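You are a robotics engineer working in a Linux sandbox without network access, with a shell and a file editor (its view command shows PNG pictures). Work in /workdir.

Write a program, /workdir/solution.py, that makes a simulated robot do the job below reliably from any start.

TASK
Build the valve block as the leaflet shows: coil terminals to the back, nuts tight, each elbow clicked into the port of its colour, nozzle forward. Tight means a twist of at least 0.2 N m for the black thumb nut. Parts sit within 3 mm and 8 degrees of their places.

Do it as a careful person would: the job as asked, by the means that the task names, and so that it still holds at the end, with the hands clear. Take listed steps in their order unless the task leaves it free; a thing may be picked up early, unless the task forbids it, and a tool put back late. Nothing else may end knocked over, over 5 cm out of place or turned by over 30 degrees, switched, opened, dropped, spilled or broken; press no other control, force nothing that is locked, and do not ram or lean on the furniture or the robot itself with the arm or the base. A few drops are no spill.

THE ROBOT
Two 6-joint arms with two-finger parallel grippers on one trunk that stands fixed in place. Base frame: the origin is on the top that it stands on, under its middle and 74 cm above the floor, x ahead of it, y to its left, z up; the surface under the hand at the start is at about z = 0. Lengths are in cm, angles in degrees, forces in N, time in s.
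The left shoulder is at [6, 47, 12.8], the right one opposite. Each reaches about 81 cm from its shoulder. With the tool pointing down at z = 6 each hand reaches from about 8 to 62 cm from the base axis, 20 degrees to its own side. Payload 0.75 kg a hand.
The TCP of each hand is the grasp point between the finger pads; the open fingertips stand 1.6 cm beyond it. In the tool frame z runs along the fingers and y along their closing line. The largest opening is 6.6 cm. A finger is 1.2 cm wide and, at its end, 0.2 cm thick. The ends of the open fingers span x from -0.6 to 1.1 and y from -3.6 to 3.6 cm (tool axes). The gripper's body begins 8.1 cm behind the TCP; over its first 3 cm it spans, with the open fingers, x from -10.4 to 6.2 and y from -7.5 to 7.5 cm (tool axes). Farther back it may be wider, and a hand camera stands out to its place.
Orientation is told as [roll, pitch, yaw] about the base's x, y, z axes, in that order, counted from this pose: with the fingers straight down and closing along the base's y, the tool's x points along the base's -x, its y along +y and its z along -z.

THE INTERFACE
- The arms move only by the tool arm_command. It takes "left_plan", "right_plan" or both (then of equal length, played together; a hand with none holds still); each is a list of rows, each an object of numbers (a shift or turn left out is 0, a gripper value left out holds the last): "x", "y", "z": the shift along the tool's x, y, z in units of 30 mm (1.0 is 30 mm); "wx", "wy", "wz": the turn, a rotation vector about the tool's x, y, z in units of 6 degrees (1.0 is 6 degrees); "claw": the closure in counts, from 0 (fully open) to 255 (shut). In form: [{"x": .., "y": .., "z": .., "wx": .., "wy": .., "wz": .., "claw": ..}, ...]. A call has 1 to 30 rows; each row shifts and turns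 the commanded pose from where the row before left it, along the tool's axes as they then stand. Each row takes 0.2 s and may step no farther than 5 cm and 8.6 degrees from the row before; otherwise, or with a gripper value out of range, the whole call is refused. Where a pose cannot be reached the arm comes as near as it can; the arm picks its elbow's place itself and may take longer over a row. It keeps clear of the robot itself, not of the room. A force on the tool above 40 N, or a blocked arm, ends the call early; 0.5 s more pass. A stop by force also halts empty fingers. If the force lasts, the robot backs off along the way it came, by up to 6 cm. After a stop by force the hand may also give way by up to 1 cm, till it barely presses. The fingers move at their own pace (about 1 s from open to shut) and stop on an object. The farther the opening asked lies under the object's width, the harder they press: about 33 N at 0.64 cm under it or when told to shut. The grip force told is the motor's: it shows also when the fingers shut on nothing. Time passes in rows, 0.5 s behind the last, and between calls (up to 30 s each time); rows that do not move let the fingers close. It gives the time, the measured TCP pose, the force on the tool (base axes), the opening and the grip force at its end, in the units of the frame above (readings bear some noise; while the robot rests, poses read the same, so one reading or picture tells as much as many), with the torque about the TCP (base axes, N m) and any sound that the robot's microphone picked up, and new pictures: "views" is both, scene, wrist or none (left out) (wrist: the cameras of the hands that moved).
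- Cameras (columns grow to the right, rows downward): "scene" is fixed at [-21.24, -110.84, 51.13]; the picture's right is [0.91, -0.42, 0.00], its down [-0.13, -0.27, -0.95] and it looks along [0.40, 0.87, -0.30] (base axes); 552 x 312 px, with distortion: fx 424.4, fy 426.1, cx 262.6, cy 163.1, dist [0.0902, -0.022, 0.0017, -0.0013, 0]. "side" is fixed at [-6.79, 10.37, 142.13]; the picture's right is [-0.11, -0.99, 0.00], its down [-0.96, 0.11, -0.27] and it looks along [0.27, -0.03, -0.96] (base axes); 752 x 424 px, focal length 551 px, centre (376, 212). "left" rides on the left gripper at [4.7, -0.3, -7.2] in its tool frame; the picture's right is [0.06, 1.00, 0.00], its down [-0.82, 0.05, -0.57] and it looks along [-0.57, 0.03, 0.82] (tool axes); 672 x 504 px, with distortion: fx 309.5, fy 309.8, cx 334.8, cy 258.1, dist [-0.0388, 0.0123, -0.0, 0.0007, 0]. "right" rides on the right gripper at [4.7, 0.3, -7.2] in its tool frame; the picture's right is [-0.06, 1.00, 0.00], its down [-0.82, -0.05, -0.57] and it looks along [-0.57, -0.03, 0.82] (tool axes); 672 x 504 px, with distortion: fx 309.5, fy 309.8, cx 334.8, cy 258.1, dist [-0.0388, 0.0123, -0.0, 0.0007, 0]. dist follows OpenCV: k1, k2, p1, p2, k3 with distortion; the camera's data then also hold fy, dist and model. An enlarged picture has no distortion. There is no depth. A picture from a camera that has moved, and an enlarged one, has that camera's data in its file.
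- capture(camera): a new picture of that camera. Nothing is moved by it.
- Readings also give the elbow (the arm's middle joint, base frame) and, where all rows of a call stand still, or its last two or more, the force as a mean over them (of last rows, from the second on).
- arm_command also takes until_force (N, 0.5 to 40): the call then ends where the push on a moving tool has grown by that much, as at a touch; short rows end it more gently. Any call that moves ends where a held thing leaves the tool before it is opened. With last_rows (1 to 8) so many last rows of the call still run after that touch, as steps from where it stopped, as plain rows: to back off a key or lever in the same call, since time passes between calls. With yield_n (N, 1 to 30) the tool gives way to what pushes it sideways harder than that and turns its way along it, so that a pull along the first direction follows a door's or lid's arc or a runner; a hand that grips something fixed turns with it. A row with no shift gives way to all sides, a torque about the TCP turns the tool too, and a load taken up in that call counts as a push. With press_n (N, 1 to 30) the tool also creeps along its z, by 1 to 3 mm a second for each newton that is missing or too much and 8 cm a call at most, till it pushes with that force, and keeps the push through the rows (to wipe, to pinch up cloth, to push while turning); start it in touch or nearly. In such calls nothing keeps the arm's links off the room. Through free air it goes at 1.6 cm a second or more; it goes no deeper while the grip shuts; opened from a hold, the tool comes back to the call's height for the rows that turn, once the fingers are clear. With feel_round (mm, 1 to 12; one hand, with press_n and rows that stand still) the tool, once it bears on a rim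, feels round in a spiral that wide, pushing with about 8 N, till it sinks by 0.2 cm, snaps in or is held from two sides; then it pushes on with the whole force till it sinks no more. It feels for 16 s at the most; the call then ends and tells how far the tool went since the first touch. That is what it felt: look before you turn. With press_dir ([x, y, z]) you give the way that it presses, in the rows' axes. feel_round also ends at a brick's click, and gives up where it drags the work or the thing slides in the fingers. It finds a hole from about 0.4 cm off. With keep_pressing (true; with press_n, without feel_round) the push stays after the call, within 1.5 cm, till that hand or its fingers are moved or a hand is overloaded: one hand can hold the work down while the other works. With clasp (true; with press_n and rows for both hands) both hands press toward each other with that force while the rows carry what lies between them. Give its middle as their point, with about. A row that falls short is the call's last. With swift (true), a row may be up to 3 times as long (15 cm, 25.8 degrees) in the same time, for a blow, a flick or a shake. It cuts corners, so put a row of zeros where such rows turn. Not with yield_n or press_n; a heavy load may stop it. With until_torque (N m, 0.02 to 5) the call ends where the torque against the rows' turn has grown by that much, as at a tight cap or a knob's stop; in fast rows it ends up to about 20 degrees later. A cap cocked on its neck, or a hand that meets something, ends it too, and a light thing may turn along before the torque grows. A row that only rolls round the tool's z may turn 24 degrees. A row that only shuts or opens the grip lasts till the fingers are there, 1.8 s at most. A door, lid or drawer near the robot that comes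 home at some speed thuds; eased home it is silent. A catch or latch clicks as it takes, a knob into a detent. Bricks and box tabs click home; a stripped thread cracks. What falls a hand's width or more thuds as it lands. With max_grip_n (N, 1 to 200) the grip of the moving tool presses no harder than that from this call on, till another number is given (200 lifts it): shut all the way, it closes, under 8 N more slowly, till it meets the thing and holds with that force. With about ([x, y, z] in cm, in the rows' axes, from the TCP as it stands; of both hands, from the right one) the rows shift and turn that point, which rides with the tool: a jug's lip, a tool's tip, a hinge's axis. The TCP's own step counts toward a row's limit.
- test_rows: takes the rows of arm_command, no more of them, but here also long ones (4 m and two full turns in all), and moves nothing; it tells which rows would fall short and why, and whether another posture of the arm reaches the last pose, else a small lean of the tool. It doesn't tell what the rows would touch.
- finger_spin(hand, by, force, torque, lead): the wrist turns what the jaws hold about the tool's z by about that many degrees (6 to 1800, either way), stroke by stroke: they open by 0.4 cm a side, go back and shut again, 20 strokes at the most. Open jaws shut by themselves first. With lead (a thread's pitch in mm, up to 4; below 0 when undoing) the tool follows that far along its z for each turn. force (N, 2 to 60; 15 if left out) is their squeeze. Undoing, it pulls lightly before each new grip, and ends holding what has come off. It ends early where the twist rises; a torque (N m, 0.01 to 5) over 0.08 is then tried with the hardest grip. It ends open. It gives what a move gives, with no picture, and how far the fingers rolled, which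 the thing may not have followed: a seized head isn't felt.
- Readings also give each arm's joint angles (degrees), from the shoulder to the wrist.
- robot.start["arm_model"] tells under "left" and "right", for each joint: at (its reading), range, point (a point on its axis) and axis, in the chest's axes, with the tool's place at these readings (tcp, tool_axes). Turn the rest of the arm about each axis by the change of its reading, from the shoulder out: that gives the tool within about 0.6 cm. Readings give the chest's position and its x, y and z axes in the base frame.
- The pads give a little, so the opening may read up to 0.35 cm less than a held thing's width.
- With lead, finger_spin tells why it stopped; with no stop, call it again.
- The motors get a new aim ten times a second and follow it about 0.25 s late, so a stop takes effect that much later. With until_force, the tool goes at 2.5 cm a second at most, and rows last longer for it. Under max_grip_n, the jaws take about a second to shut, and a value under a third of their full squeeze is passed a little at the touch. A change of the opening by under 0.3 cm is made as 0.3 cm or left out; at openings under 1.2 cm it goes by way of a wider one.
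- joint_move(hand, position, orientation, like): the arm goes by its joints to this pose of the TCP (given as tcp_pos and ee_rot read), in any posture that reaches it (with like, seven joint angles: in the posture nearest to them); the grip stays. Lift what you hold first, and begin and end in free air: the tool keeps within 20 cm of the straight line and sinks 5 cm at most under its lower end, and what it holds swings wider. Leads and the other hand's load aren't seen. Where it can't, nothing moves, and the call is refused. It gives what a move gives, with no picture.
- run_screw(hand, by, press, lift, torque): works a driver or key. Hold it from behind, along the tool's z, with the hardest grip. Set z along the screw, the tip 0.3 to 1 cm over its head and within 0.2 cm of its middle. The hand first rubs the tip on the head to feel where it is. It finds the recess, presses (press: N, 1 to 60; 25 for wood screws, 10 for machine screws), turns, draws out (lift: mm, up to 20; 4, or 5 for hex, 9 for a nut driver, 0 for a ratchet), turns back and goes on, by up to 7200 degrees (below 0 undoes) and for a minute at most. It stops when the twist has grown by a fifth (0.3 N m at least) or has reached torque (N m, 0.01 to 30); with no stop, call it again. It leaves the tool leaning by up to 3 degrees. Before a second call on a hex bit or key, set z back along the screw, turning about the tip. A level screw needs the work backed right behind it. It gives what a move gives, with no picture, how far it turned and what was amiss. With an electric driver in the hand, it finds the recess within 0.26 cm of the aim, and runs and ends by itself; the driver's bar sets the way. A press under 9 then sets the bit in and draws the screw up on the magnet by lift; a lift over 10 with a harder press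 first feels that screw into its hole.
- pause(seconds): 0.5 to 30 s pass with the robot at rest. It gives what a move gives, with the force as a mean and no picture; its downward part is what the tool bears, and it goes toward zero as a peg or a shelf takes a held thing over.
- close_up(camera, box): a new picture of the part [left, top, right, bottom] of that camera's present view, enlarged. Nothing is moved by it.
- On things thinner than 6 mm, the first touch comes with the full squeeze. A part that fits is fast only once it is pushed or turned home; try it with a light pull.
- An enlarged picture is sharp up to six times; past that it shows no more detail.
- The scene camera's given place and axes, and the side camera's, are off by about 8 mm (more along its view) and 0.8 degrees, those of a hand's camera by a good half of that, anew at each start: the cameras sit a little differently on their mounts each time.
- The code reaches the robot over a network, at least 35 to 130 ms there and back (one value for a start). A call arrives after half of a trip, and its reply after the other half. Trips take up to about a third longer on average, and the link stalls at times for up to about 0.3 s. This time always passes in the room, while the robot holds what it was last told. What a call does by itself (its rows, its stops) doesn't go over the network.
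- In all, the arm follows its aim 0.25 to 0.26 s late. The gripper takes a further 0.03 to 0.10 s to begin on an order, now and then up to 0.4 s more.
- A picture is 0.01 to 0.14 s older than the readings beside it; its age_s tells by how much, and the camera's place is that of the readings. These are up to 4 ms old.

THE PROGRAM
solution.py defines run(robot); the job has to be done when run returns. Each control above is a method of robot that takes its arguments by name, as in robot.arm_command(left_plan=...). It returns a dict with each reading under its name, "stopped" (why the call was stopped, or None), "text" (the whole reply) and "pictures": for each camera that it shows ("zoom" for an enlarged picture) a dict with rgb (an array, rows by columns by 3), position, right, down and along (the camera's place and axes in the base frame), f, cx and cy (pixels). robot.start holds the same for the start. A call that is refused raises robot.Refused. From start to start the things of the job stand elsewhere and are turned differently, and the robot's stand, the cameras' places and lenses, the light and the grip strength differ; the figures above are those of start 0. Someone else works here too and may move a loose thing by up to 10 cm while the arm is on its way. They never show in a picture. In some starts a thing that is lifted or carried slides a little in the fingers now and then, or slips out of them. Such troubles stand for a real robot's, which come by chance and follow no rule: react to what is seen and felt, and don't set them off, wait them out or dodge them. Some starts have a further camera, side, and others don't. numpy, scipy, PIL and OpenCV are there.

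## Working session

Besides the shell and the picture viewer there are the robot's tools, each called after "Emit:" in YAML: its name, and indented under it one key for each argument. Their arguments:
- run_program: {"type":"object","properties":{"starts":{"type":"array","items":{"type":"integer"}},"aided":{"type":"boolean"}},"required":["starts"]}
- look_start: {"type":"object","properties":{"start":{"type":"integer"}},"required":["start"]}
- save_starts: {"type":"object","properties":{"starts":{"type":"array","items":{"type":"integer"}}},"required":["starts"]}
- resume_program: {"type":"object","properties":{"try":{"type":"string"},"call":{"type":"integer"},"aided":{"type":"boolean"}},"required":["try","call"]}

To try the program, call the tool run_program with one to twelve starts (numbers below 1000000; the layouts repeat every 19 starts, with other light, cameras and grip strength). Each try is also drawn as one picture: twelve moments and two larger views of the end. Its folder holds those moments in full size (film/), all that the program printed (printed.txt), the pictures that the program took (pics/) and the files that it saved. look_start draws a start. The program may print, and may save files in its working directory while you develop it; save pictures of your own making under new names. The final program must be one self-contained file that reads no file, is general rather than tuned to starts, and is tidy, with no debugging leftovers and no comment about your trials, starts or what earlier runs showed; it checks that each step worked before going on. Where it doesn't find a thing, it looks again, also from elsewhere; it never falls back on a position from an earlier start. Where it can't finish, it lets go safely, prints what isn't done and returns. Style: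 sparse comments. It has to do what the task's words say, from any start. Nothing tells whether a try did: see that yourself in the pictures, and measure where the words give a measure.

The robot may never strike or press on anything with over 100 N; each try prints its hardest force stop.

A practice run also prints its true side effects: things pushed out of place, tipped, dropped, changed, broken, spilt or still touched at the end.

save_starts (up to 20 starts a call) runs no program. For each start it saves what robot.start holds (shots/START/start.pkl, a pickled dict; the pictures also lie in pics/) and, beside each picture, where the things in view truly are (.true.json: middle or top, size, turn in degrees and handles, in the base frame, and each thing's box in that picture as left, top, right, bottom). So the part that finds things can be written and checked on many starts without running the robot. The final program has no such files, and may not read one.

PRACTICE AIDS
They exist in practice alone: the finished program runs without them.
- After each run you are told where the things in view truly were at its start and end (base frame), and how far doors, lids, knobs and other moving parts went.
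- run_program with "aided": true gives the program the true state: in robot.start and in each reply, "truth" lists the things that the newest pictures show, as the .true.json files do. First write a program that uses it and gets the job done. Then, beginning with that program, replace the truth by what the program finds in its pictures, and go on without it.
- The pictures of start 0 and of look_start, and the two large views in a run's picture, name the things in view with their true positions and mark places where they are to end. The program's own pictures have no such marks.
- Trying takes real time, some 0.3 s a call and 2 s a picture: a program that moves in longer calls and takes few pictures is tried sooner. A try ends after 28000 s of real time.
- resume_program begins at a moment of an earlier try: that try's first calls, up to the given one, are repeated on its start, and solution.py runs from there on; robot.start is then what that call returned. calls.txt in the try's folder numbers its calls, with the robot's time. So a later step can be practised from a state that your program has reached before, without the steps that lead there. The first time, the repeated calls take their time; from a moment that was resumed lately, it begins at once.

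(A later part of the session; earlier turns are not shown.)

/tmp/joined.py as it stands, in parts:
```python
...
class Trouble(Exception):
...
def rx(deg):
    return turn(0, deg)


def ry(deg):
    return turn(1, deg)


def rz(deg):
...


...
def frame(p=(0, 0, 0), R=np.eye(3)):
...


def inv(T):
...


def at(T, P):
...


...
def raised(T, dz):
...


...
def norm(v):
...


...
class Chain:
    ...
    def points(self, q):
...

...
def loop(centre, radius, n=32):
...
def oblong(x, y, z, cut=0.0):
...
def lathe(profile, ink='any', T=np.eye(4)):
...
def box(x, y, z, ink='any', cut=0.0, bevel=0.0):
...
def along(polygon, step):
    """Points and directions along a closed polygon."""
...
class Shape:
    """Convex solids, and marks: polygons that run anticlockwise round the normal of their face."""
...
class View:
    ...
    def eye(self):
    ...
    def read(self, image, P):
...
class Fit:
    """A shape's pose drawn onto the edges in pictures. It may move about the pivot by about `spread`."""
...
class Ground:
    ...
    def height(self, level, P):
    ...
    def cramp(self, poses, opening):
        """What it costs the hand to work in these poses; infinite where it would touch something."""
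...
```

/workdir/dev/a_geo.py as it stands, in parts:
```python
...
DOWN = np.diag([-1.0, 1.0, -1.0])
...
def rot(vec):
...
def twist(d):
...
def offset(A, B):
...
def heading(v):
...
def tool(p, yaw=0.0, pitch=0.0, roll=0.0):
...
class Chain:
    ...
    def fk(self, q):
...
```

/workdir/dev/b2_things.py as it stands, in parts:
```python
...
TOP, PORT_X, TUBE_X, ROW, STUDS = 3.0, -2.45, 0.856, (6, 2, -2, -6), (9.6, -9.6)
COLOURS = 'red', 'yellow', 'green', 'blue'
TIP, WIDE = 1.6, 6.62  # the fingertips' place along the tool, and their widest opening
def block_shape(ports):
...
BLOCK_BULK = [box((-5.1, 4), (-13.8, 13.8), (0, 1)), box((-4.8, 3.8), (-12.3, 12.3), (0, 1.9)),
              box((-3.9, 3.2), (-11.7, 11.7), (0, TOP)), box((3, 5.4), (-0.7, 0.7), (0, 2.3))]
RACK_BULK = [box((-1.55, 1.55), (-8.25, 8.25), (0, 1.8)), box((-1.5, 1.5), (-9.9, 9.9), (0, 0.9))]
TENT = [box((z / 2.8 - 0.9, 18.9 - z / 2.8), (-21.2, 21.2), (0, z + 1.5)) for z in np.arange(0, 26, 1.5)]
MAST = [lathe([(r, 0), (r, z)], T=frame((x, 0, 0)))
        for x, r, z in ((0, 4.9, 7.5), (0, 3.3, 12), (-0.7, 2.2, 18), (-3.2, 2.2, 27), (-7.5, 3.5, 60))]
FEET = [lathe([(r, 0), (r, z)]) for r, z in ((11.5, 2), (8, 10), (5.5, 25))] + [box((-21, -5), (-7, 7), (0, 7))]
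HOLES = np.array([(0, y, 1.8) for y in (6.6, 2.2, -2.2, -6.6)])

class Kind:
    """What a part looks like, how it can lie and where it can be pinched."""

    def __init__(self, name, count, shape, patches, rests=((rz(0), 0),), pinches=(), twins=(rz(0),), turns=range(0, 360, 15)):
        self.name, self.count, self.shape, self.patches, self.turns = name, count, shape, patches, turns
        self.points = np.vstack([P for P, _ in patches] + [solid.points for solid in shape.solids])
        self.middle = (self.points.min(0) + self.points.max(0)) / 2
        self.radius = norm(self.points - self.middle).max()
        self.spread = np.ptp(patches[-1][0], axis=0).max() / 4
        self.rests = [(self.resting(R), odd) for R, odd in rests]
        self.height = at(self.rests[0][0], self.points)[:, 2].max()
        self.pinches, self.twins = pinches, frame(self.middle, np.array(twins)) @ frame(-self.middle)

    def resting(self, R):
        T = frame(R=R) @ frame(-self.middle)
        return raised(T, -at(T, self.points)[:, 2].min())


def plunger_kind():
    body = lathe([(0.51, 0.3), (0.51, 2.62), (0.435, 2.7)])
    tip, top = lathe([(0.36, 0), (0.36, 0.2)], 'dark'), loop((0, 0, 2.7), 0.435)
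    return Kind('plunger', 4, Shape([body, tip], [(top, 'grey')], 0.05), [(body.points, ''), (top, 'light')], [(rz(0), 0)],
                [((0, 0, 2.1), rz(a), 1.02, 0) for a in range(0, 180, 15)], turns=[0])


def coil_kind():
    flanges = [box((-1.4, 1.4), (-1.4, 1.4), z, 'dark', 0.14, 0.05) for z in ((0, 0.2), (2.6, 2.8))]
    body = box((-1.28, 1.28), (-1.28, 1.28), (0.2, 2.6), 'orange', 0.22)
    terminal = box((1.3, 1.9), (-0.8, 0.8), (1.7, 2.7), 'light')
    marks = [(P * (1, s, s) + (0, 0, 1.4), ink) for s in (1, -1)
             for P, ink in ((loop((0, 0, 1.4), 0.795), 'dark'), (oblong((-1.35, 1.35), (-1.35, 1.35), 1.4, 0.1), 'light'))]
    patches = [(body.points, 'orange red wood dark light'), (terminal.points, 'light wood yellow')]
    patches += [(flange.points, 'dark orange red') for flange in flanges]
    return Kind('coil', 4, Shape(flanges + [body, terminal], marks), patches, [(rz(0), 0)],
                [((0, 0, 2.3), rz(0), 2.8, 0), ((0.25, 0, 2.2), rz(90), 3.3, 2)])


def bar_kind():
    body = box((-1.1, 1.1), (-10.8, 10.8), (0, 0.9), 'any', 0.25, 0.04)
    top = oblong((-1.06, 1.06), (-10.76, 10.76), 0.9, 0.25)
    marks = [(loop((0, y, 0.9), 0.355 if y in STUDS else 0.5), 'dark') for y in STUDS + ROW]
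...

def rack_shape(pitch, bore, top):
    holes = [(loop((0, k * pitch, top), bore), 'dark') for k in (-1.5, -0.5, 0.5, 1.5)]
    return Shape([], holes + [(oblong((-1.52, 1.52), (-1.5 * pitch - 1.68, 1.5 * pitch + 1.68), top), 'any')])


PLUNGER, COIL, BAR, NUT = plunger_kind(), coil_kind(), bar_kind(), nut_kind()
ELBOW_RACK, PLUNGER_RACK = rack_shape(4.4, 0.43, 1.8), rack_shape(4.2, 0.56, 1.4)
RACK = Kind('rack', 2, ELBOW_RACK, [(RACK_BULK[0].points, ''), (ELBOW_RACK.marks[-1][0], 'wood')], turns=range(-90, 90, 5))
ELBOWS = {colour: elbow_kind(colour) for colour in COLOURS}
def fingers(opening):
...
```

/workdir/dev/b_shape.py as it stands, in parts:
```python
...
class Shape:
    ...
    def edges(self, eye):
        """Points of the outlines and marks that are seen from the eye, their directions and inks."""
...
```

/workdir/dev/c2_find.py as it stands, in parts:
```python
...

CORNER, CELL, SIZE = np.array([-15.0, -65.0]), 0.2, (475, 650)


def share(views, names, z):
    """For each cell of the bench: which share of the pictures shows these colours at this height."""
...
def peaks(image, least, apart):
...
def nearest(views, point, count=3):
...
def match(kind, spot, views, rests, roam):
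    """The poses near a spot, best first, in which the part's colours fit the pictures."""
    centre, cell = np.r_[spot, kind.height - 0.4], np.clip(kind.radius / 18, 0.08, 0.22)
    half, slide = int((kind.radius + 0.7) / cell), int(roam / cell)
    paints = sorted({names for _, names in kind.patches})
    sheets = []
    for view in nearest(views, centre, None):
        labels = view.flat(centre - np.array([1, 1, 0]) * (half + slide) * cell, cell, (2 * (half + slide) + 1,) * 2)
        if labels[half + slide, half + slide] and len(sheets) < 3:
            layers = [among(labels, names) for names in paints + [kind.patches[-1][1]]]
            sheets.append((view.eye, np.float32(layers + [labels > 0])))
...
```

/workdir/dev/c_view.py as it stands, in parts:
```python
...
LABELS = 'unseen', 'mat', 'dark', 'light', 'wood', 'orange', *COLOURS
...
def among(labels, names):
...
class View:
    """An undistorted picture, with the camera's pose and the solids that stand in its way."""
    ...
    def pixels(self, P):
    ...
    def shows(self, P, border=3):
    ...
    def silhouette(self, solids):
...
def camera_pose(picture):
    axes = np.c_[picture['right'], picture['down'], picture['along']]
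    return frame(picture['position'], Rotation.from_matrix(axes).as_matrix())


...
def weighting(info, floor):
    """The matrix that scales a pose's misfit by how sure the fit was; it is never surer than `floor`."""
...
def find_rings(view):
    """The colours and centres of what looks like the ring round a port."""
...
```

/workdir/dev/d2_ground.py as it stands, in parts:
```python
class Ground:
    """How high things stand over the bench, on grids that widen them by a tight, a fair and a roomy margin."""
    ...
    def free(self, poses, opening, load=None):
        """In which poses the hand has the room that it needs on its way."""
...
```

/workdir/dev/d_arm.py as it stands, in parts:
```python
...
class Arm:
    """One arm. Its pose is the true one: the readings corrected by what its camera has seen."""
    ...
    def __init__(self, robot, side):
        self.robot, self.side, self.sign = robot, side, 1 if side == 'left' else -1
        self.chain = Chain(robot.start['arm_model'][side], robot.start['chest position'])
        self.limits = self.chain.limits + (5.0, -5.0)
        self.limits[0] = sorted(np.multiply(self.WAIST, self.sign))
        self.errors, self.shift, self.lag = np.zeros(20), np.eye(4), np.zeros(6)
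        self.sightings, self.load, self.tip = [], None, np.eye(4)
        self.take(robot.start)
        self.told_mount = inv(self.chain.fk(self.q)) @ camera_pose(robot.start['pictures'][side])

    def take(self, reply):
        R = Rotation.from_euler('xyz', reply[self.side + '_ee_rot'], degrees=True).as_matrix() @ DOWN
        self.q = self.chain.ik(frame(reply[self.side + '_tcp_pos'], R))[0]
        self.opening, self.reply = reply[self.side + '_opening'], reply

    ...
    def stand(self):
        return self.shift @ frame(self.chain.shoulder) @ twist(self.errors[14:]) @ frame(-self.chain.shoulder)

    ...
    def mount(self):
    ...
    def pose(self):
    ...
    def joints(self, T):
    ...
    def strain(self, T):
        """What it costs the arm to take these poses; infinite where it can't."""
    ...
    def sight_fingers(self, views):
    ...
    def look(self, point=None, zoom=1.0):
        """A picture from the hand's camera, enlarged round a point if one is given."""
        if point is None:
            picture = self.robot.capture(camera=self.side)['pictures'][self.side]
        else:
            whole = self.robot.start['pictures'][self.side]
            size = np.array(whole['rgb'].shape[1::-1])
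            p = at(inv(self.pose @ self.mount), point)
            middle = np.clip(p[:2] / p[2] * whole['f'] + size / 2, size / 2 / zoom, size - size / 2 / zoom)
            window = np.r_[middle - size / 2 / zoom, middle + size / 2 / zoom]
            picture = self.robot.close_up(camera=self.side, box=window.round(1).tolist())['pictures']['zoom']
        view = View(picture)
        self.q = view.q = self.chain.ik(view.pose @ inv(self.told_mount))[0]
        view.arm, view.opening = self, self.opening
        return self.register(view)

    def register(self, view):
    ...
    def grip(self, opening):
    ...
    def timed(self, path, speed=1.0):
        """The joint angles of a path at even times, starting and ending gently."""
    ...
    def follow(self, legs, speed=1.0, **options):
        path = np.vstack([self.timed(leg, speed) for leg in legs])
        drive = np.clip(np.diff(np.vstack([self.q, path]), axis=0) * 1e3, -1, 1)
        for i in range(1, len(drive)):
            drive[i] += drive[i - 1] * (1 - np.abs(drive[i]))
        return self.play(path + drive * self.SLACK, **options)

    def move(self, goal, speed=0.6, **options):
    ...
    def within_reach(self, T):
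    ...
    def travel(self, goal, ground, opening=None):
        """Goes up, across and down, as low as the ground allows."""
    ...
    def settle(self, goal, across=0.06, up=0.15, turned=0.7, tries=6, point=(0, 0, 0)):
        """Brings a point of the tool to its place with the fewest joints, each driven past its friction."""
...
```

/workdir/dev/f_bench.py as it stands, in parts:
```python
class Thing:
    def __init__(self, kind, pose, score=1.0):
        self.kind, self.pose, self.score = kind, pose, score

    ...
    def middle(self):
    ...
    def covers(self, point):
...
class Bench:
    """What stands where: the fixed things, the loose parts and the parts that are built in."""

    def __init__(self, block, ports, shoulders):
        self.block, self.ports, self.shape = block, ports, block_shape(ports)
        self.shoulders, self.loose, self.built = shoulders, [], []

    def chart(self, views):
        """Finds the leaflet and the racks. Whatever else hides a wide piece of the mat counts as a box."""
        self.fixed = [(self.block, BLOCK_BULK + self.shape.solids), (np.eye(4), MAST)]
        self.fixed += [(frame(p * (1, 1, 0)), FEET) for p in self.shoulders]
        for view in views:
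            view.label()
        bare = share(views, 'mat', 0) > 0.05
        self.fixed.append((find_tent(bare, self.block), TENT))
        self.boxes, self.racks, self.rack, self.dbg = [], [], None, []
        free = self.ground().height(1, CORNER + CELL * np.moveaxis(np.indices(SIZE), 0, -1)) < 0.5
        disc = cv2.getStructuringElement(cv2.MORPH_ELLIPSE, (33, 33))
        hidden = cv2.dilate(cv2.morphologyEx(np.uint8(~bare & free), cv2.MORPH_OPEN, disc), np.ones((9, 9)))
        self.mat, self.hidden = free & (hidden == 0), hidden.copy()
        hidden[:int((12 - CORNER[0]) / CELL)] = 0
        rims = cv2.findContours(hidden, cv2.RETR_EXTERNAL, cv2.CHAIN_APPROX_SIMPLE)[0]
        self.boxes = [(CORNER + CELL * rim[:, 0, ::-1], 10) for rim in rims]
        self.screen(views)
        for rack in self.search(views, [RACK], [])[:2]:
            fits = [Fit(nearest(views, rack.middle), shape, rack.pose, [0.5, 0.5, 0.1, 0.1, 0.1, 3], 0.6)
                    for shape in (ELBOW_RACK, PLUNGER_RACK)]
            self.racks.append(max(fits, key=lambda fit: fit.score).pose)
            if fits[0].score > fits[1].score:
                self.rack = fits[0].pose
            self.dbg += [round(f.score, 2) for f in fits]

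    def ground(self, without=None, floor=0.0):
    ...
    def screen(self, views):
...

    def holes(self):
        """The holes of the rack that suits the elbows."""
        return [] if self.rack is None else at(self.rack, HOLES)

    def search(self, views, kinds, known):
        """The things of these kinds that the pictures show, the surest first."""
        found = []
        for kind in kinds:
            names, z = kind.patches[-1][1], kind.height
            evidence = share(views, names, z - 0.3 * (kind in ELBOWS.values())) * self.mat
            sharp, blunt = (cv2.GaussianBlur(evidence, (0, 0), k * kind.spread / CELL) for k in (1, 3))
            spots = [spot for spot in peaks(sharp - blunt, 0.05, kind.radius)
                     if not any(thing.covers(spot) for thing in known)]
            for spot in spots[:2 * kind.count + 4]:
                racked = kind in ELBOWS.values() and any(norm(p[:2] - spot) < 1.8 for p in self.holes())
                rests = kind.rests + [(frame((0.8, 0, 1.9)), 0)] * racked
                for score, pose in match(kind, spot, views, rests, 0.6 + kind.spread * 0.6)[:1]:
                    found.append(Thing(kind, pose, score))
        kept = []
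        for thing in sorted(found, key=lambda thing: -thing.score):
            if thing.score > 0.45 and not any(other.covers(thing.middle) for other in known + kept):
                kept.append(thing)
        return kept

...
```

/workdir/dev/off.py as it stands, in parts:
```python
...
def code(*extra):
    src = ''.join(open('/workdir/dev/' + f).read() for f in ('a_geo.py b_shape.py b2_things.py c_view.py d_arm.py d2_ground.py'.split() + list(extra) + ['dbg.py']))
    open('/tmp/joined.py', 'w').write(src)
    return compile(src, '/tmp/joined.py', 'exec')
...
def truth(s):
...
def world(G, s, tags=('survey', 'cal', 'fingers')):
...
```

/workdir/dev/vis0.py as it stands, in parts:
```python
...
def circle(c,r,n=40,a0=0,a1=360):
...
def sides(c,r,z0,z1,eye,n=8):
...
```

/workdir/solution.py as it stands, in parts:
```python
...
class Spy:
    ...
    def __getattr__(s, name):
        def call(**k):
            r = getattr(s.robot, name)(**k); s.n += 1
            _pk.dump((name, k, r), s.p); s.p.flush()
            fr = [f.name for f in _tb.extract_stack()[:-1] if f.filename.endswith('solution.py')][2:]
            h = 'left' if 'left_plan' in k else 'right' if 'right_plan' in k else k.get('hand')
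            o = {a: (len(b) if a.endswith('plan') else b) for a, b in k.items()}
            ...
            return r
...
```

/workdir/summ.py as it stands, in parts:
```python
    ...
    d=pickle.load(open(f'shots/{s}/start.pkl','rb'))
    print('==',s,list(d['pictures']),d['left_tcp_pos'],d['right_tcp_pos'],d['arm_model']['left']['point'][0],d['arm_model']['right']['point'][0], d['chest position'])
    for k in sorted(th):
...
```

```bash
cd /workdir/dev; python3 - <<'E'
import re
s=open('b2_things.py').read()
a=s.index('class Kind:');b=s.index('def rack_shape')
s=s[:a]+'''class Kind:
    """What a part looks like, how it can lie and where it can be pinched."""

    def __init__(self, name, count, shape, patches, pinches=(), rests=((rz(0), 0),), folds=1, step=15, pad=0.3):
        self.name, self.count, self.shape, self.patches = name, count, shape, patches
        self.points = np.vstack([P for P, _ in patches] + [solid.points for solid in shape.solids])
        self.middle = (self.points.min(0) + self.points.max(0)) / 2
        self.radius = norm(self.points - self.middle).max()
        self.spread = np.ptp(patches[-1][0], axis=0).max() / 4
        self.rests = [(self.resting(R), odd) for R, odd in rests]
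        self.height = at(self.rests[0][0], self.points)[:, 2].max()
        self.twins, self.turns = frame(R=rz(np.arange(folds) * 360 / folds)), range(0, 360 // folds, step)
        grasps = [(frame(centre, R @ ry(tilt) @ rz(flip)) @ frame((-pad, 0, 0.5 - TIP)), width, cost)
                  for centre, R, width, cost in pinches for tilt in range(0, 360, 10) for flip in (0, 180)]
        self.grasps, self.widths, self.costs = (np.array([grasp[i] for grasp in grasps]) for i in range(3))

    def resting(self, R):
        T = frame(R=R) @ frame(-self.middle)
        return raised(T, -at(T, self.points)[:, 2].min())


def plunger_kind():
    body = lathe([(0.51, 0.3), (0.51, 2.62), (0.435, 2.7)])
    tip, top = lathe([(0.36, 0), (0.36, 0.2)], 'dark'), loop((0, 0, 2.7), 0.435)
    return Kind('plunger', 4, Shape([body, tip], [(top, 'grey')], 0.05), [(body.points, ''), (top, 'light')],
                [((0, 0, 2.1), rz(0), 1.02, 0)], folds=24)


def coil_kind():
    flanges = [box((-1.4, 1.4), (-1.4, 1.4), z, 'dark', 0.14, 0.05) for z in ((0, 0.2), (2.6, 2.8))]
    body = box((-1.28, 1.28), (-1.28, 1.28), (0.2, 2.6), 'orange', 0.22)
    terminal = box((1.3, 1.9), (-0.8, 0.8), (1.7, 2.7), 'light')
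    marks = [(P * (1, s, s) + (0, 0, 1.4), ink) for s in (1, -1)
             for P, ink in ((loop((0, 0, 1.4), 0.795), 'dark'), (oblong((-1.35, 1.35), (-1.35, 1.35), 1.4, 0.1), 'light'))]
    patches = [(body.points, 'orange red wood dark'), (terminal.points, 'light wood yellow')]
    patches += [(flange.points, 'dark orange red') for flange in flanges]
    return Kind('coil', 4, Shape(flanges + [body, terminal], marks), patches,
                [((0, 0, 2.3), rz(0), 2.8, 0), ((0.25, 0, 2.2), rz(90), 3.3, 2)])


def bar_kind():
    body = box((-1.1, 1.1), (-10.8, 10.8), (0, 0.9), 'any', 0.25, 0.04)
    top = oblong((-1.06, 1.06), (-10.76, 10.76), 0.9, 0.25)
    marks = [(loop((0, y, 0.9), 0.355 if y in STUDS else 0.5), 'dark') for y in STUDS + ROW]
    return Kind('bar', 1, Shape([body], marks + [(top, 'grey')], 0.15), [(body.points, ''), (top, 'light dark')],
                [((0, y, 0.65), rz(90), 2.2, abs(y) / 3) for y in (0, 3, -3, 6, -6)], folds=2, step=3)


def nut_kind():
    body = lathe([(1.36, 0), (1.36, 1.5)], 'dark')
    rim = loop((0, 0, 1.5), 1.385 - 0.13 * np.abs(np.sin(np.arange(96) * np.pi / 12)) ** 1.4, 96)
    return Kind('nut', 2, Shape([body], [(rim, 'grey'), (loop((0, 0, 1.5), 0.355), 'dark')], 0.08),
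                [(body.points, ''), (rim, 'dark')], [((0, 0, 0.85), rz(22.5), 2.6, 0)], folds=8, pad=0)


def elbow_kind(colour):
    nozzle = frame((0, 0, 1.1), ry(-90))
    solids = [box((-0.8, 0.8), (-0.8, 0.8), (0, 1.9), colour, 0.25, 0.25), lathe([(0.29, -1.4), (0.4, -1.25), (0.4, 0.1)], colour)]
    solids += [lathe(profile, colour, nozzle) for profile in (
        [(0.32, 0.7), (0.32, 1.4)], [(0.41, 1.3), (0.32, 1.8)], [(0.41, 1.8), (0.275, 2.4)])]
    return Kind(colour + ' elbow', 1, Shape(solids, step=0.08), [(solid.points, colour) for solid in solids[::-1]],
                [((0, 0, 1), rz(0), 1.6, 0), ((-0.8, 0, 1.1), rz(90), 3.2, 0.5), ((0, 0, 0.25), rx(90), 3.3, 1)],
                [(rx(90), 0), (rx(-90), 0), (ry(90), 0.08), (rx(180), 0.12)])


'''+s[b:]
s=s.replace("turns=range(-90, 90, 5))","folds=2, step=5)")
open('b2_things.py','w').write(s)
s=open('d_arm.py').read()
s=s.replace("self.errors, self.shift, self.lag = np.zeros(20), np.eye(4), np.zeros(6)","self.errors, self.lag = np.zeros(20), np.zeros(6)").replace("return self.shift @ frame(","return frame(")
open('d_arm.py','w').write(s)
E
cat > g_plan.py <<'E'


# ---------------------------------------------------------------- choosing grasps

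BACK = frame((0, 0, -3))


class Place:
    """A pose to let go of a part in. It lies `depth` down a hole or a pin, and then falls by `drop`."""

    def __init__(self, pose, depth=0.0, drop=0.0, lean=52, cost=0.0, final=False):
        self.pose, self.depth, self.drop, self.lean, self.cost, self.final = pose, depth, drop, lean, cost, final


class Plan:
    """The cheapest way for a part to one of its seats, put down for new grasps where that helps."""

    def __init__(self, arms, bench, thing, seats):
        self.arms, self.bench, self.thing, self.kind = arms, bench, thing, thing.kind
        self.ground, self.seats = bench.ground(thing), seats
        self.takes = self.costs([Place(thing.pose)])[:, 0]
        self.consider(seats)
        if self.cost > 7 and np.isfinite(self.takes).any():
            self.consider(seats + self.stops())

    def costs(self, places, grasps=None, widths=None):
        """For each arm, place, twin pose of the part and grasp: what it costs to work there."""
        grasps, widths = (self.kind.grasps, self.kind.widths) if grasps is None else (grasps, widths)
        hands = (np.array([place.pose for place in places])[:, None] @ self.kind.twins)[:, :, None] @ grasps
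        leans, finals = (np.array(v)[:, None, None] for v in zip(*[(place.lean, place.final) for place in places]))
        tilt = np.degrees(np.arccos(np.clip(-hands[..., 2, 2], -1, 1)))
        openings = np.broadcast_to(widths + np.where(finals, 0.4, 1.0), tilt.shape)
        costs = np.full((len(self.arms),) + tilt.shape, np.inf)
        for opening in np.unique(openings[tilt < leans]):
            chosen = (tilt < leans) & (openings == opening)
            H = hands[chosen]
            cost = np.array([np.max([arm.strain(T) for T in (H, H @ BACK, raised(H, 2))], 0) for arm in self.arms])
            for i in np.array_split(np.flatnonzero(np.isfinite(cost).any(0)), len(H) // 2000 + 1):
                cost[:, i] += np.maximum(self.ground.cramp(H[i], opening), self.ground.cramp(H[i] @ BACK, opening))
            costs[:, chosen] = cost + (tilt[chosen] / 25) ** 2
        return costs + finals * (1 + hands[..., 0, 0])

    def consider(self, places):
        table = self.costs(places).min(2) + self.kind.costs
        final, extra = np.array([(place.final, place.cost) for place in places]).T
        values = np.where(final, 0, np.inf)
        for _ in range(4):
            onward = (table + values[:, None]).min(1, keepdims=True)
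            values = np.where(final, 0, (table + onward).min((0, 2)) + extra)
        self.places, self.values, self.totals = places, values, self.takes + onward

    @property
    def cost(self):
        return self.totals.min()

    def stops(self):
        """Bare spots of the mat, and holes of the rack, where the part can be put down on its way."""
        kind, spots = self.kind, []
        rests = [rest for rest, odd in kind.rests if odd < 0.1]
        for spot in sorted(itertools.product(range(14, 46, 2), range(-36, 37, 2)), key=lambda p: abs(p[1])):
            if all(norm(np.subtract(spot, other)) > 7 for other in spots) and self.bench.bare(self.ground, spot, 3.5):
                spots.append(spot)
        poses = [frame((*spot, 0), rz(yaw)) @ rest for spot in spots for rest in rests
                 for yaw in range(0, 360 // len(kind.twins), 30)]
        rim = np.vstack([kind.points, along(ConvexHull(kind.points).points, 1)[0]]) if kind is BAR else kind.points
        stops = [Place(T, cost=4) for T in poses if self.ground.height(2, at(T, rim)).max() == 0]
        if kind in ELBOWS.values():
            others = [thing.middle for thing in self.bench.loose if thing is not self.thing]
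            stops += [Place(frame(hole + (0, 0, 0.1), rz(yaw)), 1.3, cost=RACK_COST) for hole in self.bench.holes()
                      if all(norm(hole[:2] - other[:2]) > 4 for other in others) for yaw in range(0, 360, 30)]
        return stops

    def choose(self):
        """The arm, the part's twin pose and the number of the best grasp not yet handed out."""
        if not np.isfinite(self.cost):
            raise Trouble('no grasp brings the %s to its seat' % self.kind.name)
        a, t, g = np.unravel_index(np.argmin(self.totals), self.totals.shape)
        self.totals[a, t, g] = np.inf
        return self.arms[a], self.thing.pose @ self.kind.twins[t], g

    def place(self, arm, hold, width):
        """Where to take the part, now that it is known how it lies in the hand."""
        while True:
            costs = self.costs(self.places, inv(hold)[None], np.array([width]))[self.arms.index(arm), ..., 0]
            costs += self.values[:, None]
            i, t = np.unravel_index(np.argmin(costs), costs.shape)
            if np.isfinite(costs[i, t]):
                return self.places[i], self.places[i].pose @ self.kind.twins[t]
            if len(self.places) > len(self.seats):
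                raise Trouble('nowhere to put the %s' % self.kind.name)
            self.consider(self.seats + self.stops())
RACK_COST = 2
E
python3 - <<'E'
s=open('/workdir/dev/f_bench.py').read()
s=s.replace('''    def holes(self):''','''    def bare(self, ground, spot, radius):
        disc = loop((*spot, 0), np.linspace(0, radius, 5).repeat(16), 80)
        cells = np.int32((disc[:, :2] - CORNER) / CELL)
        return ground.height(0, disc).max() == 0 and self.mat[tuple(cells.T)].all()

    def seats(self, kind):
        """The places where a part of this kind is still missing."""
        if kind is PLUNGER:
            seats = [Place(frame((TUBE_X, y, TOP + 1.4)), 1.3, 1.3) for y in ROW]
        elif kind is COIL:
            seats = [Place(frame((TUBE_X, y, TOP + 0.4)), 2.3, 0.4) for y in ROW]
        elif kind is BAR:
            seats = [Place(frame((TUBE_X, 0, 5.9)), 2.5, 0.1, 25)]
        elif kind is NUT:
            seats = [Place(frame((TUBE_X, y, 8.1)), 0.3, 0, 5) for y in STUDS]
        else:
            seats = [Place(frame((PORT_X, ROW[self.ports.index(kind.name.split()[0])], TOP)), 1.4)]
        for seat in seats:
            seat.pose, seat.final = self.block @ seat.pose, True
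        taken = [thing.pose[:2, 3] for thing in self.built if thing.kind is kind]
        return [seat for seat in seats if all(norm(seat.pose[:2, 3] - p) > 1 for p in taken)]

    def holes(self):''')
s=s.replace("def __init__(self, kind, pose, score=1.0):","def __init__(self, kind, pose, score=1.0):")
s=s.replace('''        for rack in self.search(views, [RACK], [])[:2]:
            fits = [Fit(nearest(views, rack.middle), shape, rack.pose, [0.5, 0.5, 0.1, 0.1, 0.1, 3], 0.6)
                    for shape in (ELBOW_RACK, PLUNGER_RACK)]
            self.racks.append(max(fits, key=lambda fit: fit.score).pose)
            if fits[0].score > fits[1].score:
                self.rack = fits[0].pose
            self.dbg += [round(f.score, 2) for f in fits]
''','''        fits = [[Fit(nearest(views, rack.middle), shape, rack.pose, [0.5, 0.5, 0.1, 0.1, 0.1, 3], 0.6)
                 for shape in (ELBOW_RACK, PLUNGER_RACK)] for rack in self.search(views, [RACK], [])[:2]]
        fits.sort(key=lambda pair: pair[1].score - pair[0].score)
        self.racks = [pair[i].pose for i, pair in enumerate(fits)]
''').replace("self.boxes, self.racks, self.rack, self.dbg = [], [], None, []","self.boxes, self.racks = [], []").replace("return [] if self.rack is None else at(self.rack, HOLES)","return at(self.racks[0], HOLES) if self.racks else []")
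open('/workdir/dev/f_bench.py','w').write(s)
E
cat > t15.py <<'E'
from off import *
exec(code('c2_find.py','f_bench.py','g_plan.py','e_data.py'))
F=pickle.load(open('found.pkl','rb'));K={k.name:k for k in [PLUNGER,COIL,BAR,NUT,*ELBOWS.values()]}
for s in map(int,sys.argv[1:]):
    job=world(globals(),s,());f=F[s];T=truth(s)
    b=Bench(job.block,COLOURS,[a.chain.shoulder for a in job.arms])
    b.fixed=[(b.block,BLOCK_BULK+b.shape.solids),(np.eye(4),MAST)]+[(frame(p*(1,1,0)),FEET) for p in b.shoulders]+[(f['tent'],TENT)]
    b.boxes=f['boxes'];b.racks=sorted(f['racks'],key=lambda T:T[1,3]);b.mat=np.ones(SIZE,bool)
    b.loose=[t for t in (Thing(K[n],P) for n,P in f['loose']) if any(norm(t.middle[:2]-u['centre'][:2])<1.6 for u in T)]
    line='%d'%s;t0=time.time()
    for kind in K.values():
        for th in [t for t in b.loose if t.kind is kind]:
            seats=b.seats(kind);p=Plan(job.arms,b,th,seats);c=p.cost
            if np.isfinite(c):
                arm,P,g=p.choose();pl,_=p.place(arm,inv(kind.grasps[g]),kind.widths[g])
                line+=' %s%.0f%s'%(kind.name.split()[-1][0],c,'' if pl.final else 'R' if pl.depth else '*')
                if pl.final: seats=[pl]
            else: line+=' [%s %s take %.0f]'%(kind.name,th.middle[:2].round(),p.takes.min())
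            b.loose.remove(th);b.built.append(Thing(kind,raised(seats[0].pose,-seats[0].drop-1.4*(kind is NUT))))
    print(line,'%.0fs'%(time.time()-t0),flush=True)
E
(python3 t15.py 0 1 2 3 4 5 6 7 8 9 > /tmp/o1 2>&1 &  python3 t15.py 10 11 12 13 14 15 16 17 18 > /tmp/o2 2>&1; wait); cat /tmp/o1 /tmp/o2
```

```text
0 p0 p1 p2 p3 c5 c1 c3 c7* b3 n4 n0 e24* e13R e18* e17* 20s
1 p0 p1 p1 p1 c4 c5 c2 c3 b2 n1 n4* e18* e12R e13R e12R 13s
2 p0 p1 p2 p7 c3 c2 c3 c8* b2 n0 n13* e13R [yellow elbow [ 35. -21.] take inf] e13R e13R 9s
3 p0 p0 p0 p1 c1 c1 c1 c4 b2 n0 [nut [ 39. -19.] take 0] e22R e23R e23* e13R 17s
4 p0 p0 p0 p1 c1 c1 c1 c5 b16* n8* n0 [red elbow [ 25. -19.] take 0] e18* e12R e18* 9s
5 p0 p0 p0 p1 c1 c1 c1 c2 b4 n1 n11* [red elbow [ 39. -37.] take 1] e19* e19* e13R 11s
6 p0 p1 p0 c6 c1 c4 c1 [bar [11.  6.] take inf] n5* n0 e19* e19* e19* e21* 12s
7 p0 p0 p0 p2 c4 c1 c4 c3 b2 n1 n5* e18* e12R e11R e14R 11s
8 p1 p0 p2 p3 c1 c2 c3 c9 [bar [12. -1.] take inf] n0 [nut [ -2. -29.] take inf] e19* e12R e17* e18* 10s
9 p5 p2 p1 p5 c1 c3 c2 c7* b16* n8* n0 e13R e17* e17* e14R 15s
10 p1 p0 p0 p1 c3 c1 c8 c4 b4 n0 n5* e20* e18* e12R e12R 15s
11 p2 p1 p1 p8 c2 c2 c3 c4 b2 n4 n5* e12R e14R e17* e13R 15s
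12 p0 p1 p2 c1 c3 c3 c7* [bar [50.  5.] take inf] n0 n4* e22* e18* e12R e17* 22s
13 p0 p1 p2 p4 c9* c2 c4 c7* b3 n0 n7* e15R e18* e12R e17* 21s
14 p0 p0 p0 p1 c8 c5 c1 c3 b3 n0 n5* [red elbow [ 37. -18.] take inf] e18* e12R e18* 9s
15 p0 p0 p0 p5 c2 c1 c3 c2 b4 n0 n10* [red elbow [ 37. -20.] take 0] e18* e19* e12R 10s
16 p0 p1 p0 c1 c1 c2 c2 b2 n0 n4* e29* e20* e1 e1 7s
17 p1 p0 p0 c7 c1 c1 c2 b14* n0 n6* [red elbow [ 27. -15.] take 1] e21* e12R e2 8s
18 p0 p1 p0 p2 c11 c9 c2 c1 [bar [ 8. -5.] take inf] n10* n1 [red elbow [ 26. -18.] take 3] e18* e14R e20* 8s
```

```bash
cd /workdir/dev; python3 - <<'E'
s=open('f_bench.py').read()
s=s.replace('''    def __init__(self, block, ports, shoulders):
        self.block, self.ports, self.shape = block, ports, block_shape(ports)
        self.shoulders, self.loose, self.built = shoulders, [], []
''','''    def __init__(self, shoulders):
        self.shoulders, self.block, self.loose, self.built = shoulders, None, [], []

    def find_block(self, rings):
        for four in itertools.combinations(sorted(rings, key=lambda ring: -ring[1][1]), 4):
            colours, P = zip(*four)
            steps = np.diff(P, axis=0)
            if len(set(colours)) == 4 and np.abs(norm(steps) - 4).max() < 0.6 and np.ptp(steps, axis=0).max() < 0.5:
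                R = rz(heading(steps.sum(0)) + 90)
                self.block = frame(np.mean(P, 0) - R @ (PORT_X, 0, TOP), R)
                self.ports, self.shape = colours, block_shape(colours)

    def sight_block(self, view):
        """Notes how the block lies before the camera, for the arm's calibration."""
        rings = find_rings(view)
        if self.block is None:
            return self.find_block(rings)
        ports = {colour: (PORT_X, y, TOP) for colour, y in zip(self.ports, ROW) if colour != 'yellow'}
        rings = [(ports[c], view.pixels(p)) for c, p in rings if c in ports and norm(at(self.block, ports[c]) - p) < 5]
        if len(rings) > 1:
            (P, uv), spread = zip(*rings), np.array([3, 3, 1, 2, 2, 5])
            pose = self.block @ twist(least_squares(
                lambda d: np.r_[(view.pixels(at(self.block @ twist(d), P)) - uv).ravel(), d / spread], np.zeros(6)).x)
            fit = Fit([view], self.shape, pose, spread, 0.5, pose)
            if fit.score > 0.4:
                sureness = weighting(fit.info / 4, [0.03] * 3 + [0.1] * 3)
                view.arm.sightings.append((view.q, inv(view.pose) @ fit.pose, sureness))
''')
a=s.index('    def search(')
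s=s[:a]+'''    def search(self, views, kinds, known, region=True):
        """The things of these kinds that the pictures show, the surest first."""
        found = []
        for kind in kinds:
            names, elbow = kind.patches[-1][1], kind in ELBOWS.values()
            evidence = share(views, names, kind.height - 0.3 * elbow) * (self.mat & region)
            sharp, blunt = (cv2.GaussianBlur(evidence, (0, 0), k * kind.spread / CELL) for k in (1, 3))
            spots = [spot for spot in peaks(sharp - blunt, 0.05, kind.radius)
                     if not any(thing.covers(spot) for thing in known)]
            for spot in spots[:2 * kind.count + 4]:
                options = match(kind, spot, views, kind.rests, 0.6 + kind.spread * 0.6)
                for hole in self.holes() if elbow else ():
                    if norm(hole[:2] - spot) < 2.5:
                        options += match(kind, hole[:2], views, [(frame((0, 0, 1.9)), 0)], 0.4)
                if options:
                    options.sort(key=lambda option: -option[0])
                    found.append(Thing(kind, options[0][1], options[0][0], [pose for _, pose in options]))
        kept = []
        for thing in sorted(found, key=lambda thing: -thing.score):
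            if thing.score > 0.45 and not any(other.covers(thing.middle) for other in known + kept):
                kept.append(thing)
        return kept

    def update(self, views, centre=(0, 0), radius=200):
        """Brings the loose parts round a point up to date with the pictures."""
        self.screen(views)
        for view in views:
            racks = view.silhouette([(T, solid) for T in self.racks for solid in RACK_BULK])
            view.labels[racks & among(view.labels, 'dark wood')] = LABELS.index('mat')
        region = norm(GRID - centre[:2]) < radius + 2
        known = [thing for thing in self.loose if norm(thing.middle[:2] - centre[:2]) > radius
                 or not any(view.read(view.labels, at(thing.pose, thing.kind.points)).all() for view in views)]
        for kinds in [BAR], [COIL, NUT, *ELBOWS.values()], [PLUNGER]:
            known += self.search(views, kinds, known, region)
        self.loose = known
'''
s=s.replace('''    def __init__(self, kind, pose, score=1.0):
        self.kind, self.pose, self.score = kind, pose, score
''','''    def __init__(self, kind, pose, score=1.0, guesses=()):
        self.kind, self.pose, self.score, self.guesses = kind, pose, score, guesses
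''').replace("CORNER + CELL * np.moveaxis(np.indices(SIZE), 0, -1))","GRID)")
open('f_bench.py','w').write(s)
s=open('c2_find.py').read()
s=s.replace("(475, 650)\n","(475, 650)\nGRID = CORNER + CELL * np.moveaxis(np.indices(SIZE), 0, -1)\n")
s=s.replace("centre, cell = np.r_[spot, kind.height - 0.4], np.clip","centre, cell = np.r_[spot, at(rests[0][0], kind.points)[:, 2].max() - 0.4], np.clip")
open('c2_find.py','w').write(s)
s=open('d_arm.py').read()
s=s.replace("path = np.vstack([self.timed(leg, speed) for leg in legs])","path = np.vstack([self.timed(leg, speed) for leg in legs] + [legs[-1][-1]])")
open('d_arm.py','w').write(s)
E
cat > h_job.py <<'E'


# ---------------------------------------------------------------- the job

SURVEY = [(22, 14, 0, 0), (38, 22, 0, 0), (48, 38, 0, 0), (27, 40, 0, 0), (14, 30, 0, 15), (9, 16, -5, 25)]
ASPECTS = [(0, 0, 0, 20), (35, -15, 0, 17), (-40, 10, 15, 17), (-85, 0, 0, 19), (0, -25, -15, 16), (-20, -10, 30, 18)]
LOOKS = np.array([rz(yaw) @ ry(pitch) @ rx(roll) @ DOWN for yaw in range(-180, 180, 20)
                  for pitch in range(-30, 46, 15) for roll in range(-30, 31, 15)])


class Job:
    def __init__(self, robot):
        self.robot, self.arms = robot, [Arm(robot, 'left'), Arm(robot, 'right')]
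        self.bench = Bench([arm.chain.shoulder for arm in self.arms])
        self.ground = Ground([], 24)

    def park(self, arm):
        goal = tool((24, 38 * arm.sign, 28))
        if norm((arm.pose - goal)[:3, 3]) > 4:
            arm.travel(goal, self.ground, WIDE)

    def use(self, arm):
        self.park(self.arms[arm is self.arms[0]])
        return arm

    def survey(self):
        views = []
        for arm in self.arms:
            for x, y, yaw, pitch in SURVEY:
                self.use(arm).travel(tool((x, y * arm.sign, 28), yaw * arm.sign, pitch), self.ground, WIDE)
                views.append(arm.look())
        return views

    def calibrate(self, views):
        for view in views:
            self.bench.sight_block(view)
        for arm in self.arms:
            if arm.sightings:
                self.bench.block = arm.calibrate(self.bench.block, arm is self.arms[0])

    def circle_block(self, arm):
        """Looks at the block from several sides."""
        target = at(self.bench.block, (-1, 2 * arm.sign, TOP))
        sideways = rz(heading(target - arm.chain.shoulder))[:, 1]
        for yaw, pitch, roll, distance in ASPECTS:
            R = np.array([rot(-lean * sideways) @ rz(yaw * arm.sign) @ ry(k * pitch) @ rx(k * roll * arm.sign) @ DOWN
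                          for k in (1, 0.6, 0.2) for lean in (0, 8, 16, 24)])
            poses = frame(target - R @ at(arm.mount, (0, -0.35 * distance, distance)), R)
            for pose in poses[np.isfinite(arm.strain(poses)) & self.ground.free(poses, WIDE)][:1]:
                self.use(arm).travel(pose, self.ground, WIDE)
                yield arm.look()

    def prepare(self):
        """Finds the block, calibrates both arms on it and maps the bench."""
        for arm in self.arms:
            arm.move(arm.within_reach(raised(arm.pose, max(28 - arm.pose[2, 3], 0.1))))
        views = self.survey()
        for view in views:
            if self.bench.block is None:
                self.bench.find_block(find_rings(view))
        if self.bench.block is None:
            raise Trouble('the manifold is not in sight')
        self.calibrate(views)
        self.bench.chart([view.arm.register(view) for view in views])
        self.ground = self.bench.ground(floor=4)
        for arm in self.arms:
            for view in self.circle_block(arm):
                self.calibrate([view])
                views.append(view)
            arm.sight_fingers([view for view in views if view.arm is arm][2:5])
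        self.bench.chart([view.arm.register(view) for view in views])
        self.bench.update(views)
        self.ground = self.bench.ground(floor=3)

    def view(self, point, distance=17):
        """A picture down on a point, from the arm that gets there best."""
        options = []
        for arm in self.arms:
            ray = at(arm.mount, (0, -0.25 * distance, distance))
            poses = frame(point - LOOKS @ ray, LOOKS)
            slant = 1 + (LOOKS @ (ray - arm.mount[:3, 3]))[:, 2] / distance
            cost = arm.strain(poses) + 10 * slant + np.abs(arm.joints(poses)[0] - arm.q).max(1) / 150
            cost += 0.08 * (norm(point - arm.chain.shoulder) + np.where(self.ground.free(poses, WIDE), 0, np.inf))
            options.append((cost.min(), arm, poses[np.argmin(cost)]))
        cost, arm, pose = min(options, key=lambda option: option[0])
        if not np.isfinite(cost):
            raise Trouble('no view of the point %s' % point.round())
        self.use(arm).travel(pose, self.ground, WIDE)
        return arm.look()

    def inspect(self, thing):
        """The part as a near look shows it, or None if it is not there."""
        view = self.view(thing.middle)
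        self.bench.loose.remove(thing)
        self.bench.update([view], thing.middle, 6 + thing.kind.radius)
        near = [other for other in self.bench.loose if other.kind is thing.kind and norm(other.middle - thing.middle) < 3]
        if not near:
            self.bench.update([self.view(thing.middle, 28)], thing.middle, 14)
            return None
        thing, tried = near[0], []
        view = view.arm.look(thing.middle, np.clip(11 / thing.kind.radius, 1, 4))
        for guess in thing.guesses:
            if len(tried) < 5 and all(norm(offset(guess, other)[3:]) > 40 for other in tried):
                tried.append(guess)
        fits = [Fit([view], thing.kind.shape, guess, [0.5, 0.5, 0.1, 0.3, 0.3, 10], 0.4) for guess in tried]
        best = max(fits, key=lambda fit: fit.score)
        note('inspect', thing.kind.name, thing.middle, thing.score, np.array([f.score for f in fits]), best.moved)
        thing.pose = best.pose
        return thing

    def next_part(self, kind):
        for _ in range(8):
            things = [thing for thing in self.bench.loose if thing.kind is kind]
            if not things:
                self.bench.update(self.survey())
                continue
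            thing = self.inspect(max(things, key=lambda thing: thing.score))
            if thing:
                return thing
        raise Trouble('no %s is in sight' % kind.name)

    def pick(self, plan):
        """Takes the part; gives the arm, the part's pose in its hand and the width between its fingers."""
        thing, kind = plan.thing, plan.kind
        arm, pose, g = plan.choose()
        grasp, width = kind.grasps[g], kind.widths[g]
        note('pick', arm.side, 'cost', plan.cost, 'tilt', np.degrees(np.arccos(-(pose @ grasp)[2, 2])))
        self.use(arm).travel(pose @ grasp @ BACK, self.ground, width + 1)
        view = arm.look(at(pose, kind.middle), np.clip(6 / kind.radius, 1, 4))
        fit = Fit([view], kind.shape, pose, [0.4, 0.4, 0.2, 0.3, 0.3, 5], 0.6)
        note('hover', fit.score, fit.moved); show(view, (kind.shape, fit.pose))
        if fit.score < 0.45:
            raise Trouble('the %s is not where it was' % kind.name)
        arm.move(fit.pose @ grasp)
        note('at part', offset(fit.pose @ grasp, arm.pose))
        arm.settle(fit.pose @ grasp, 0.15, 0.15, 2, 2)
        miss = offset(fit.pose @ grasp, arm.pose)
        arm.grip(0)
        note('gripped', miss, arm.opening, width)
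        if not -0.5 < arm.opening - width < 0.3:
            arm.grip(width + 1)
            arm.move(arm.pose @ BACK)
            raise Trouble('the fingers did not get the %s' % kind.name)
        self.bench.loose.remove(thing)
        hold = inv(grasp @ twist(miss * (1, 0, 1, 0, 1, 0)))
        arm.load = at(hold, kind.points)
        arm.move(arm.within_reach(raised(arm.pose, 3)))
        return arm, self.in_hand(arm, kind, hold), width

    def in_hand(self, arm, kind, hold):
        view = arm.look(at(arm.pose @ hold, kind.middle), np.clip(5 / kind.radius, 1, 4))
        fit = Fit([view], kind.shape, view.hand @ hold, [0.3, 0.03, 0.2, 0.5, 3, 0.5], 0.3, view.hand @ frame((0.3, 0, 1.1)))
        note('in hand', fit.score, fit.moved); show(view, (kind.shape, fit.pose))
        if fit.score < 0.3:
            raise Trouble('the %s is not in the fingers' % kind.name)
        return inv(view.hand) @ fit.pose

    def put(self, arm, kind, hold, width, place, pose):
        arm.travel(raised(pose, place.depth + 1.5) @ inv(hold), self.ground)
        hold = self.in_hand(arm, kind, hold)
        aim = pose
        if place.depth:
            view = arm.look()
            things = self.bench.built + self.bench.loose + [Thing(kind, view.hand @ hold)]
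            view.screens += [(thing.pose, solid) for thing in things for solid in thing.kind.shape.solids]
            shape, T = (self.bench.shape, self.bench.block) if place.final else (ELBOW_RACK, self.bench.racks[0])
            fit = Fit([view], shape, T, [0.15, 0.15, 0.1, 0.3, 0.3, 0.5], 0.3, frame(pose[:3, 3]))
            note('target', fit.score, fit.count, fit.moved); show(view, (shape, fit.pose), (kind.shape, view.hand @ hold))
            aim = fit.pose @ inv(T) @ pose
        goal = aim @ inv(hold)
        if place.depth:
            self.insert(arm, goal, place.depth, hold[:3, 3])
        else:
            arm.move(goal)
        note('release', offset(goal, arm.pose))
        if kind is NUT and place.final:
            self.tighten(arm)
        if kind in ELBOWS.values() and place.final:
            arm.move(raised(goal, -2), 0.2, pressing=True)
            note('pushed', offset(goal, arm.pose))
            arm.move(goal)
        arm.grip(width + 0.4)
        arm.load = None
        arm.move(arm.pose @ BACK)
        view = arm.look(at(pose, kind.middle), 1.5)
        fit = Fit([view], kind.shape, raised(aim, -place.drop), [0.05, 0.05, 0.3, 1, 1, 3], 0.5)
        note('left', fit.score, fit.moved); show(view, (kind.shape, fit.pose))
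        (self.bench.built if place.final else self.bench.loose).append(Thing(kind, raised(pose, -place.drop)))

    def insert(self, arm, goal, depth, point):
        entry = raised(goal, depth)
        for dx, dy in [(0, 0)] + list(loop((0, 0, 0), 0.12, 6)[:, :2]):
            top = frame((dx, dy, 0.3)) @ entry
            arm.move(top)
            note('top', (arm.pose @ frame(point) - top @ frame(point))[:3, 3], offset(top, arm.pose)[3:])
            arm.settle(top, point=point)
            note('settled', (arm.pose @ frame(point) - top @ frame(point))[:3, 3], offset(top, arm.pose)[3:])
            arm.move(raised(top, -0.3 - min(depth, 0.7)), 0.15)
            note('peck', (arm.pose @ frame(point) - entry @ frame(point))[:3, 3])
            if arm.pose[2, 3] < entry[2, 3] - 0.5 * min(depth, 0.7):
                break
        arm.move(goal, 0.3)

    def tighten(self, arm):
        for _ in range(6):
            reply = self.robot.finger_spin(hand=arm.side, by=1800, force=15, torque=0.3, lead=1.0)
            arm.take(reply)
            if 'tight' in reply['text'] or reply['stopped']:
                break

    def advance(self, kind):
        plan = Plan(self.arms, self.bench, self.next_part(kind), self.bench.seats(kind))
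        self.ground = self.bench.ground(floor=3)
        arm, hold, width = self.pick(plan)
        self.put(arm, kind, hold, width, *plan.place(arm, hold, width))
        self.ground = self.bench.ground(floor=3)

    def build(self):
        for kind in PLUNGER, COIL, BAR, NUT, *ELBOWS.values():
            while self.bench.seats(kind):
                checkpoint(self, kind.name)
                self.advance(kind)
        for arm in self.arms:
            self.park(arm)


def run(robot):
    job = resumed(robot)
    if job is None:
        job = Job(robot)
        job.prepare()
    job.build()
E
cat > spy.py <<'E'


import pickle as _pk, sys as _sys, traceback as _tb, os as _os, json as _js, time as _tm
np.set_printoptions(precision=2, suppress=True, linewidth=200)
_OPT = _js.load(open('/workdir/dev/opt.json')) if _os.path.exists('/workdir/dev/opt.json') else {}
class Spy:
    def __init__(s, robot):
        s.robot, s.start, s.Refused, s.n, s.k = robot, robot.start, robot.Refused, 0, 0
        s.f = open('spy.txt', 'w'); s.p = open('views.pkl', 'wb')
        global SPY; SPY = s
    def __getattr__(s, name):
        def call(**k):
            r = getattr(s.robot, name)(**k); s.n += 1
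            fr = [f.name for f in _tb.extract_stack()[:-1] if f.filename.endswith('solution.py')][3:]
            h = 'left' if 'left_plan' in k else 'right' if 'right_plan' in k else k.get('hand')
            o = {a: (len(b) if a.endswith('plan') else b) for a, b in k.items() if a != 'box'}
            extra = [l for l in r['text'].split('\n') if l and not l.startswith(('t:', 'left_', 'right_', 'chest'))]
            print(s.n, r.get('t'), '>'.join(fr), name, o, *([r[h + x] for x in ('_tcp_pos', '_ee_rot', '_force', '_opening')] if h and h + '_force' in r else []), ' | '.join(extra)[:600] if h else '', file=s.f, flush=True)
            return r
        return call
def note(*a): print('   #', SPY.n, *[round(float(x), 2) if isinstance(x, (float, np.floating)) else x for x in a], file=SPY.f, flush=True)
def show(v, *pairs):
    im = np.ascontiguousarray(v.raw).copy()
    for (shape, T), col in zip(pairs, [(255, 0, 255), (255, 255, 0), (0, 255, 255)]):
        P = at(T, shape.edges(at(inv(T), v.eye))[0])
        for u in v.pixels(P[v.shows(P)]): cv2.circle(im, tuple(np.round(u * 16).astype(int).tolist()), 12, col, -1, cv2.LINE_AA, 4)
    cv2.imwrite('v%03d.jpg' % SPY.n, im[..., ::-1])
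_KINDS = {k.name: k for k in [PLUNGER, COIL, BAR, NUT, RACK, *ELBOWS.values()]}
class _P(_pk.Pickler):
    def persistent_id(s, o):
        if isinstance(o, Spy): return 'robot'
        if isinstance(o, Kind): return o.name
        if isinstance(o, type) and globals().get(o.__name__) is o: return '.' + o.__name__
        if isinstance(o, Ground): return 'ground'
        if isinstance(o, dict) and 'left_tcp_pos' in o: return 'reply'
class _U(_pk.Unpickler):
    def persistent_load(s, i):
        return SPY if i == 'robot' else None if i in ('ground', 'reply') else globals()[i[1:]] if i[0] == '.' else _KINDS[i]
def checkpoint(job, tag):
    note('=== checkpoint', tag)
    _P(open('cp%d.pkl' % SPY.n, 'wb')).dump((job, SPY.start))if 0 else _P(open('cp%d.pkl' % SPY.n, 'wb')).dump(job)
    SPY.k += 1
    if SPY.k > _OPT.get('steps', 999): raise SystemError('enough')
def resumed(robot):
    if 'resume' not in _OPT: return None
    job = _U(open(_OPT['resume'], 'rb')).load(); SPY.n = int(_OPT['resume'].split('cp')[-1][:-4])
    job.ground = job.bench.ground(floor=3)
    return job
_look = Arm.look
def look(self, *a, **k):
    v = _look(self, *a, **k)
    _pk.dump(dict(n=SPY.n, side=self.side, q=v.q, opening=v.opening, jpg=cv2.imencode('.png', v.raw)[1], f=v.f, centre=v.centre, pose=v.pose, hand=v.hand), SPY.p); SPY.p.flush()
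    return v
Arm.look = look
_run = run
def run(robot):
    try: _run(Spy(robot))
    except SystemError: pass
E
python3 - <<'E'
s=open('/workdir/dev/d_arm.py').read()
s=s.replace("""        self.told_mount = inv(self.chain.fk(self.q)) @ camera_pose(robot.start['pictures'][side])
""","""        picture = robot.start['pictures'][side]
        self.told_mount = inv(self.chain.fk(self.q)) @ camera_pose(picture)
        self.focal, self.size = picture['f'], np.array(picture['rgb'].shape[1::-1])
""")
a=s.index("        if point is None:");b=s.index("        view = View(picture)")
s=s[:a]+"""        if zoom <= 1:
            picture = self.robot.capture(camera=self.side)['pictures'][self.side]
        else:
            p, half = at(inv(self.pose @ self.mount), point), self.size / 2 / zoom
            middle = np.clip(p[:2] / p[2] * self.focal + self.size / 2, half, self.size - half)
            window = np.r_[middle - half, middle + half].round(1).tolist()
            picture = self.robot.close_up(camera=self.side, box=window)['pictures']['zoom']
"""+s[b:]
open('/workdir/dev/d_arm.py','w').write(s)
E
cat > mk.sh <<'E'
#!/bin/bash
# usage: mk.sh '{"steps":2,"resume":"/workdir/runs/X/cpN.pkl"}'
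cd /workdir/dev; echo "${1:-{\}}" > opt.json; cat a_geo.py b_shape.py b2_things.py c_view.py c2_find.py d_arm.py d2_ground.py f_bench.py g_plan.py h_job.py $2 spy.py > ../solution.py; cd ..; python3 -c "import solution"; rm -rf __pycache__
E
./mk.sh '{"steps":5}'; cat opt.json
```

```text
{"steps":5}
```

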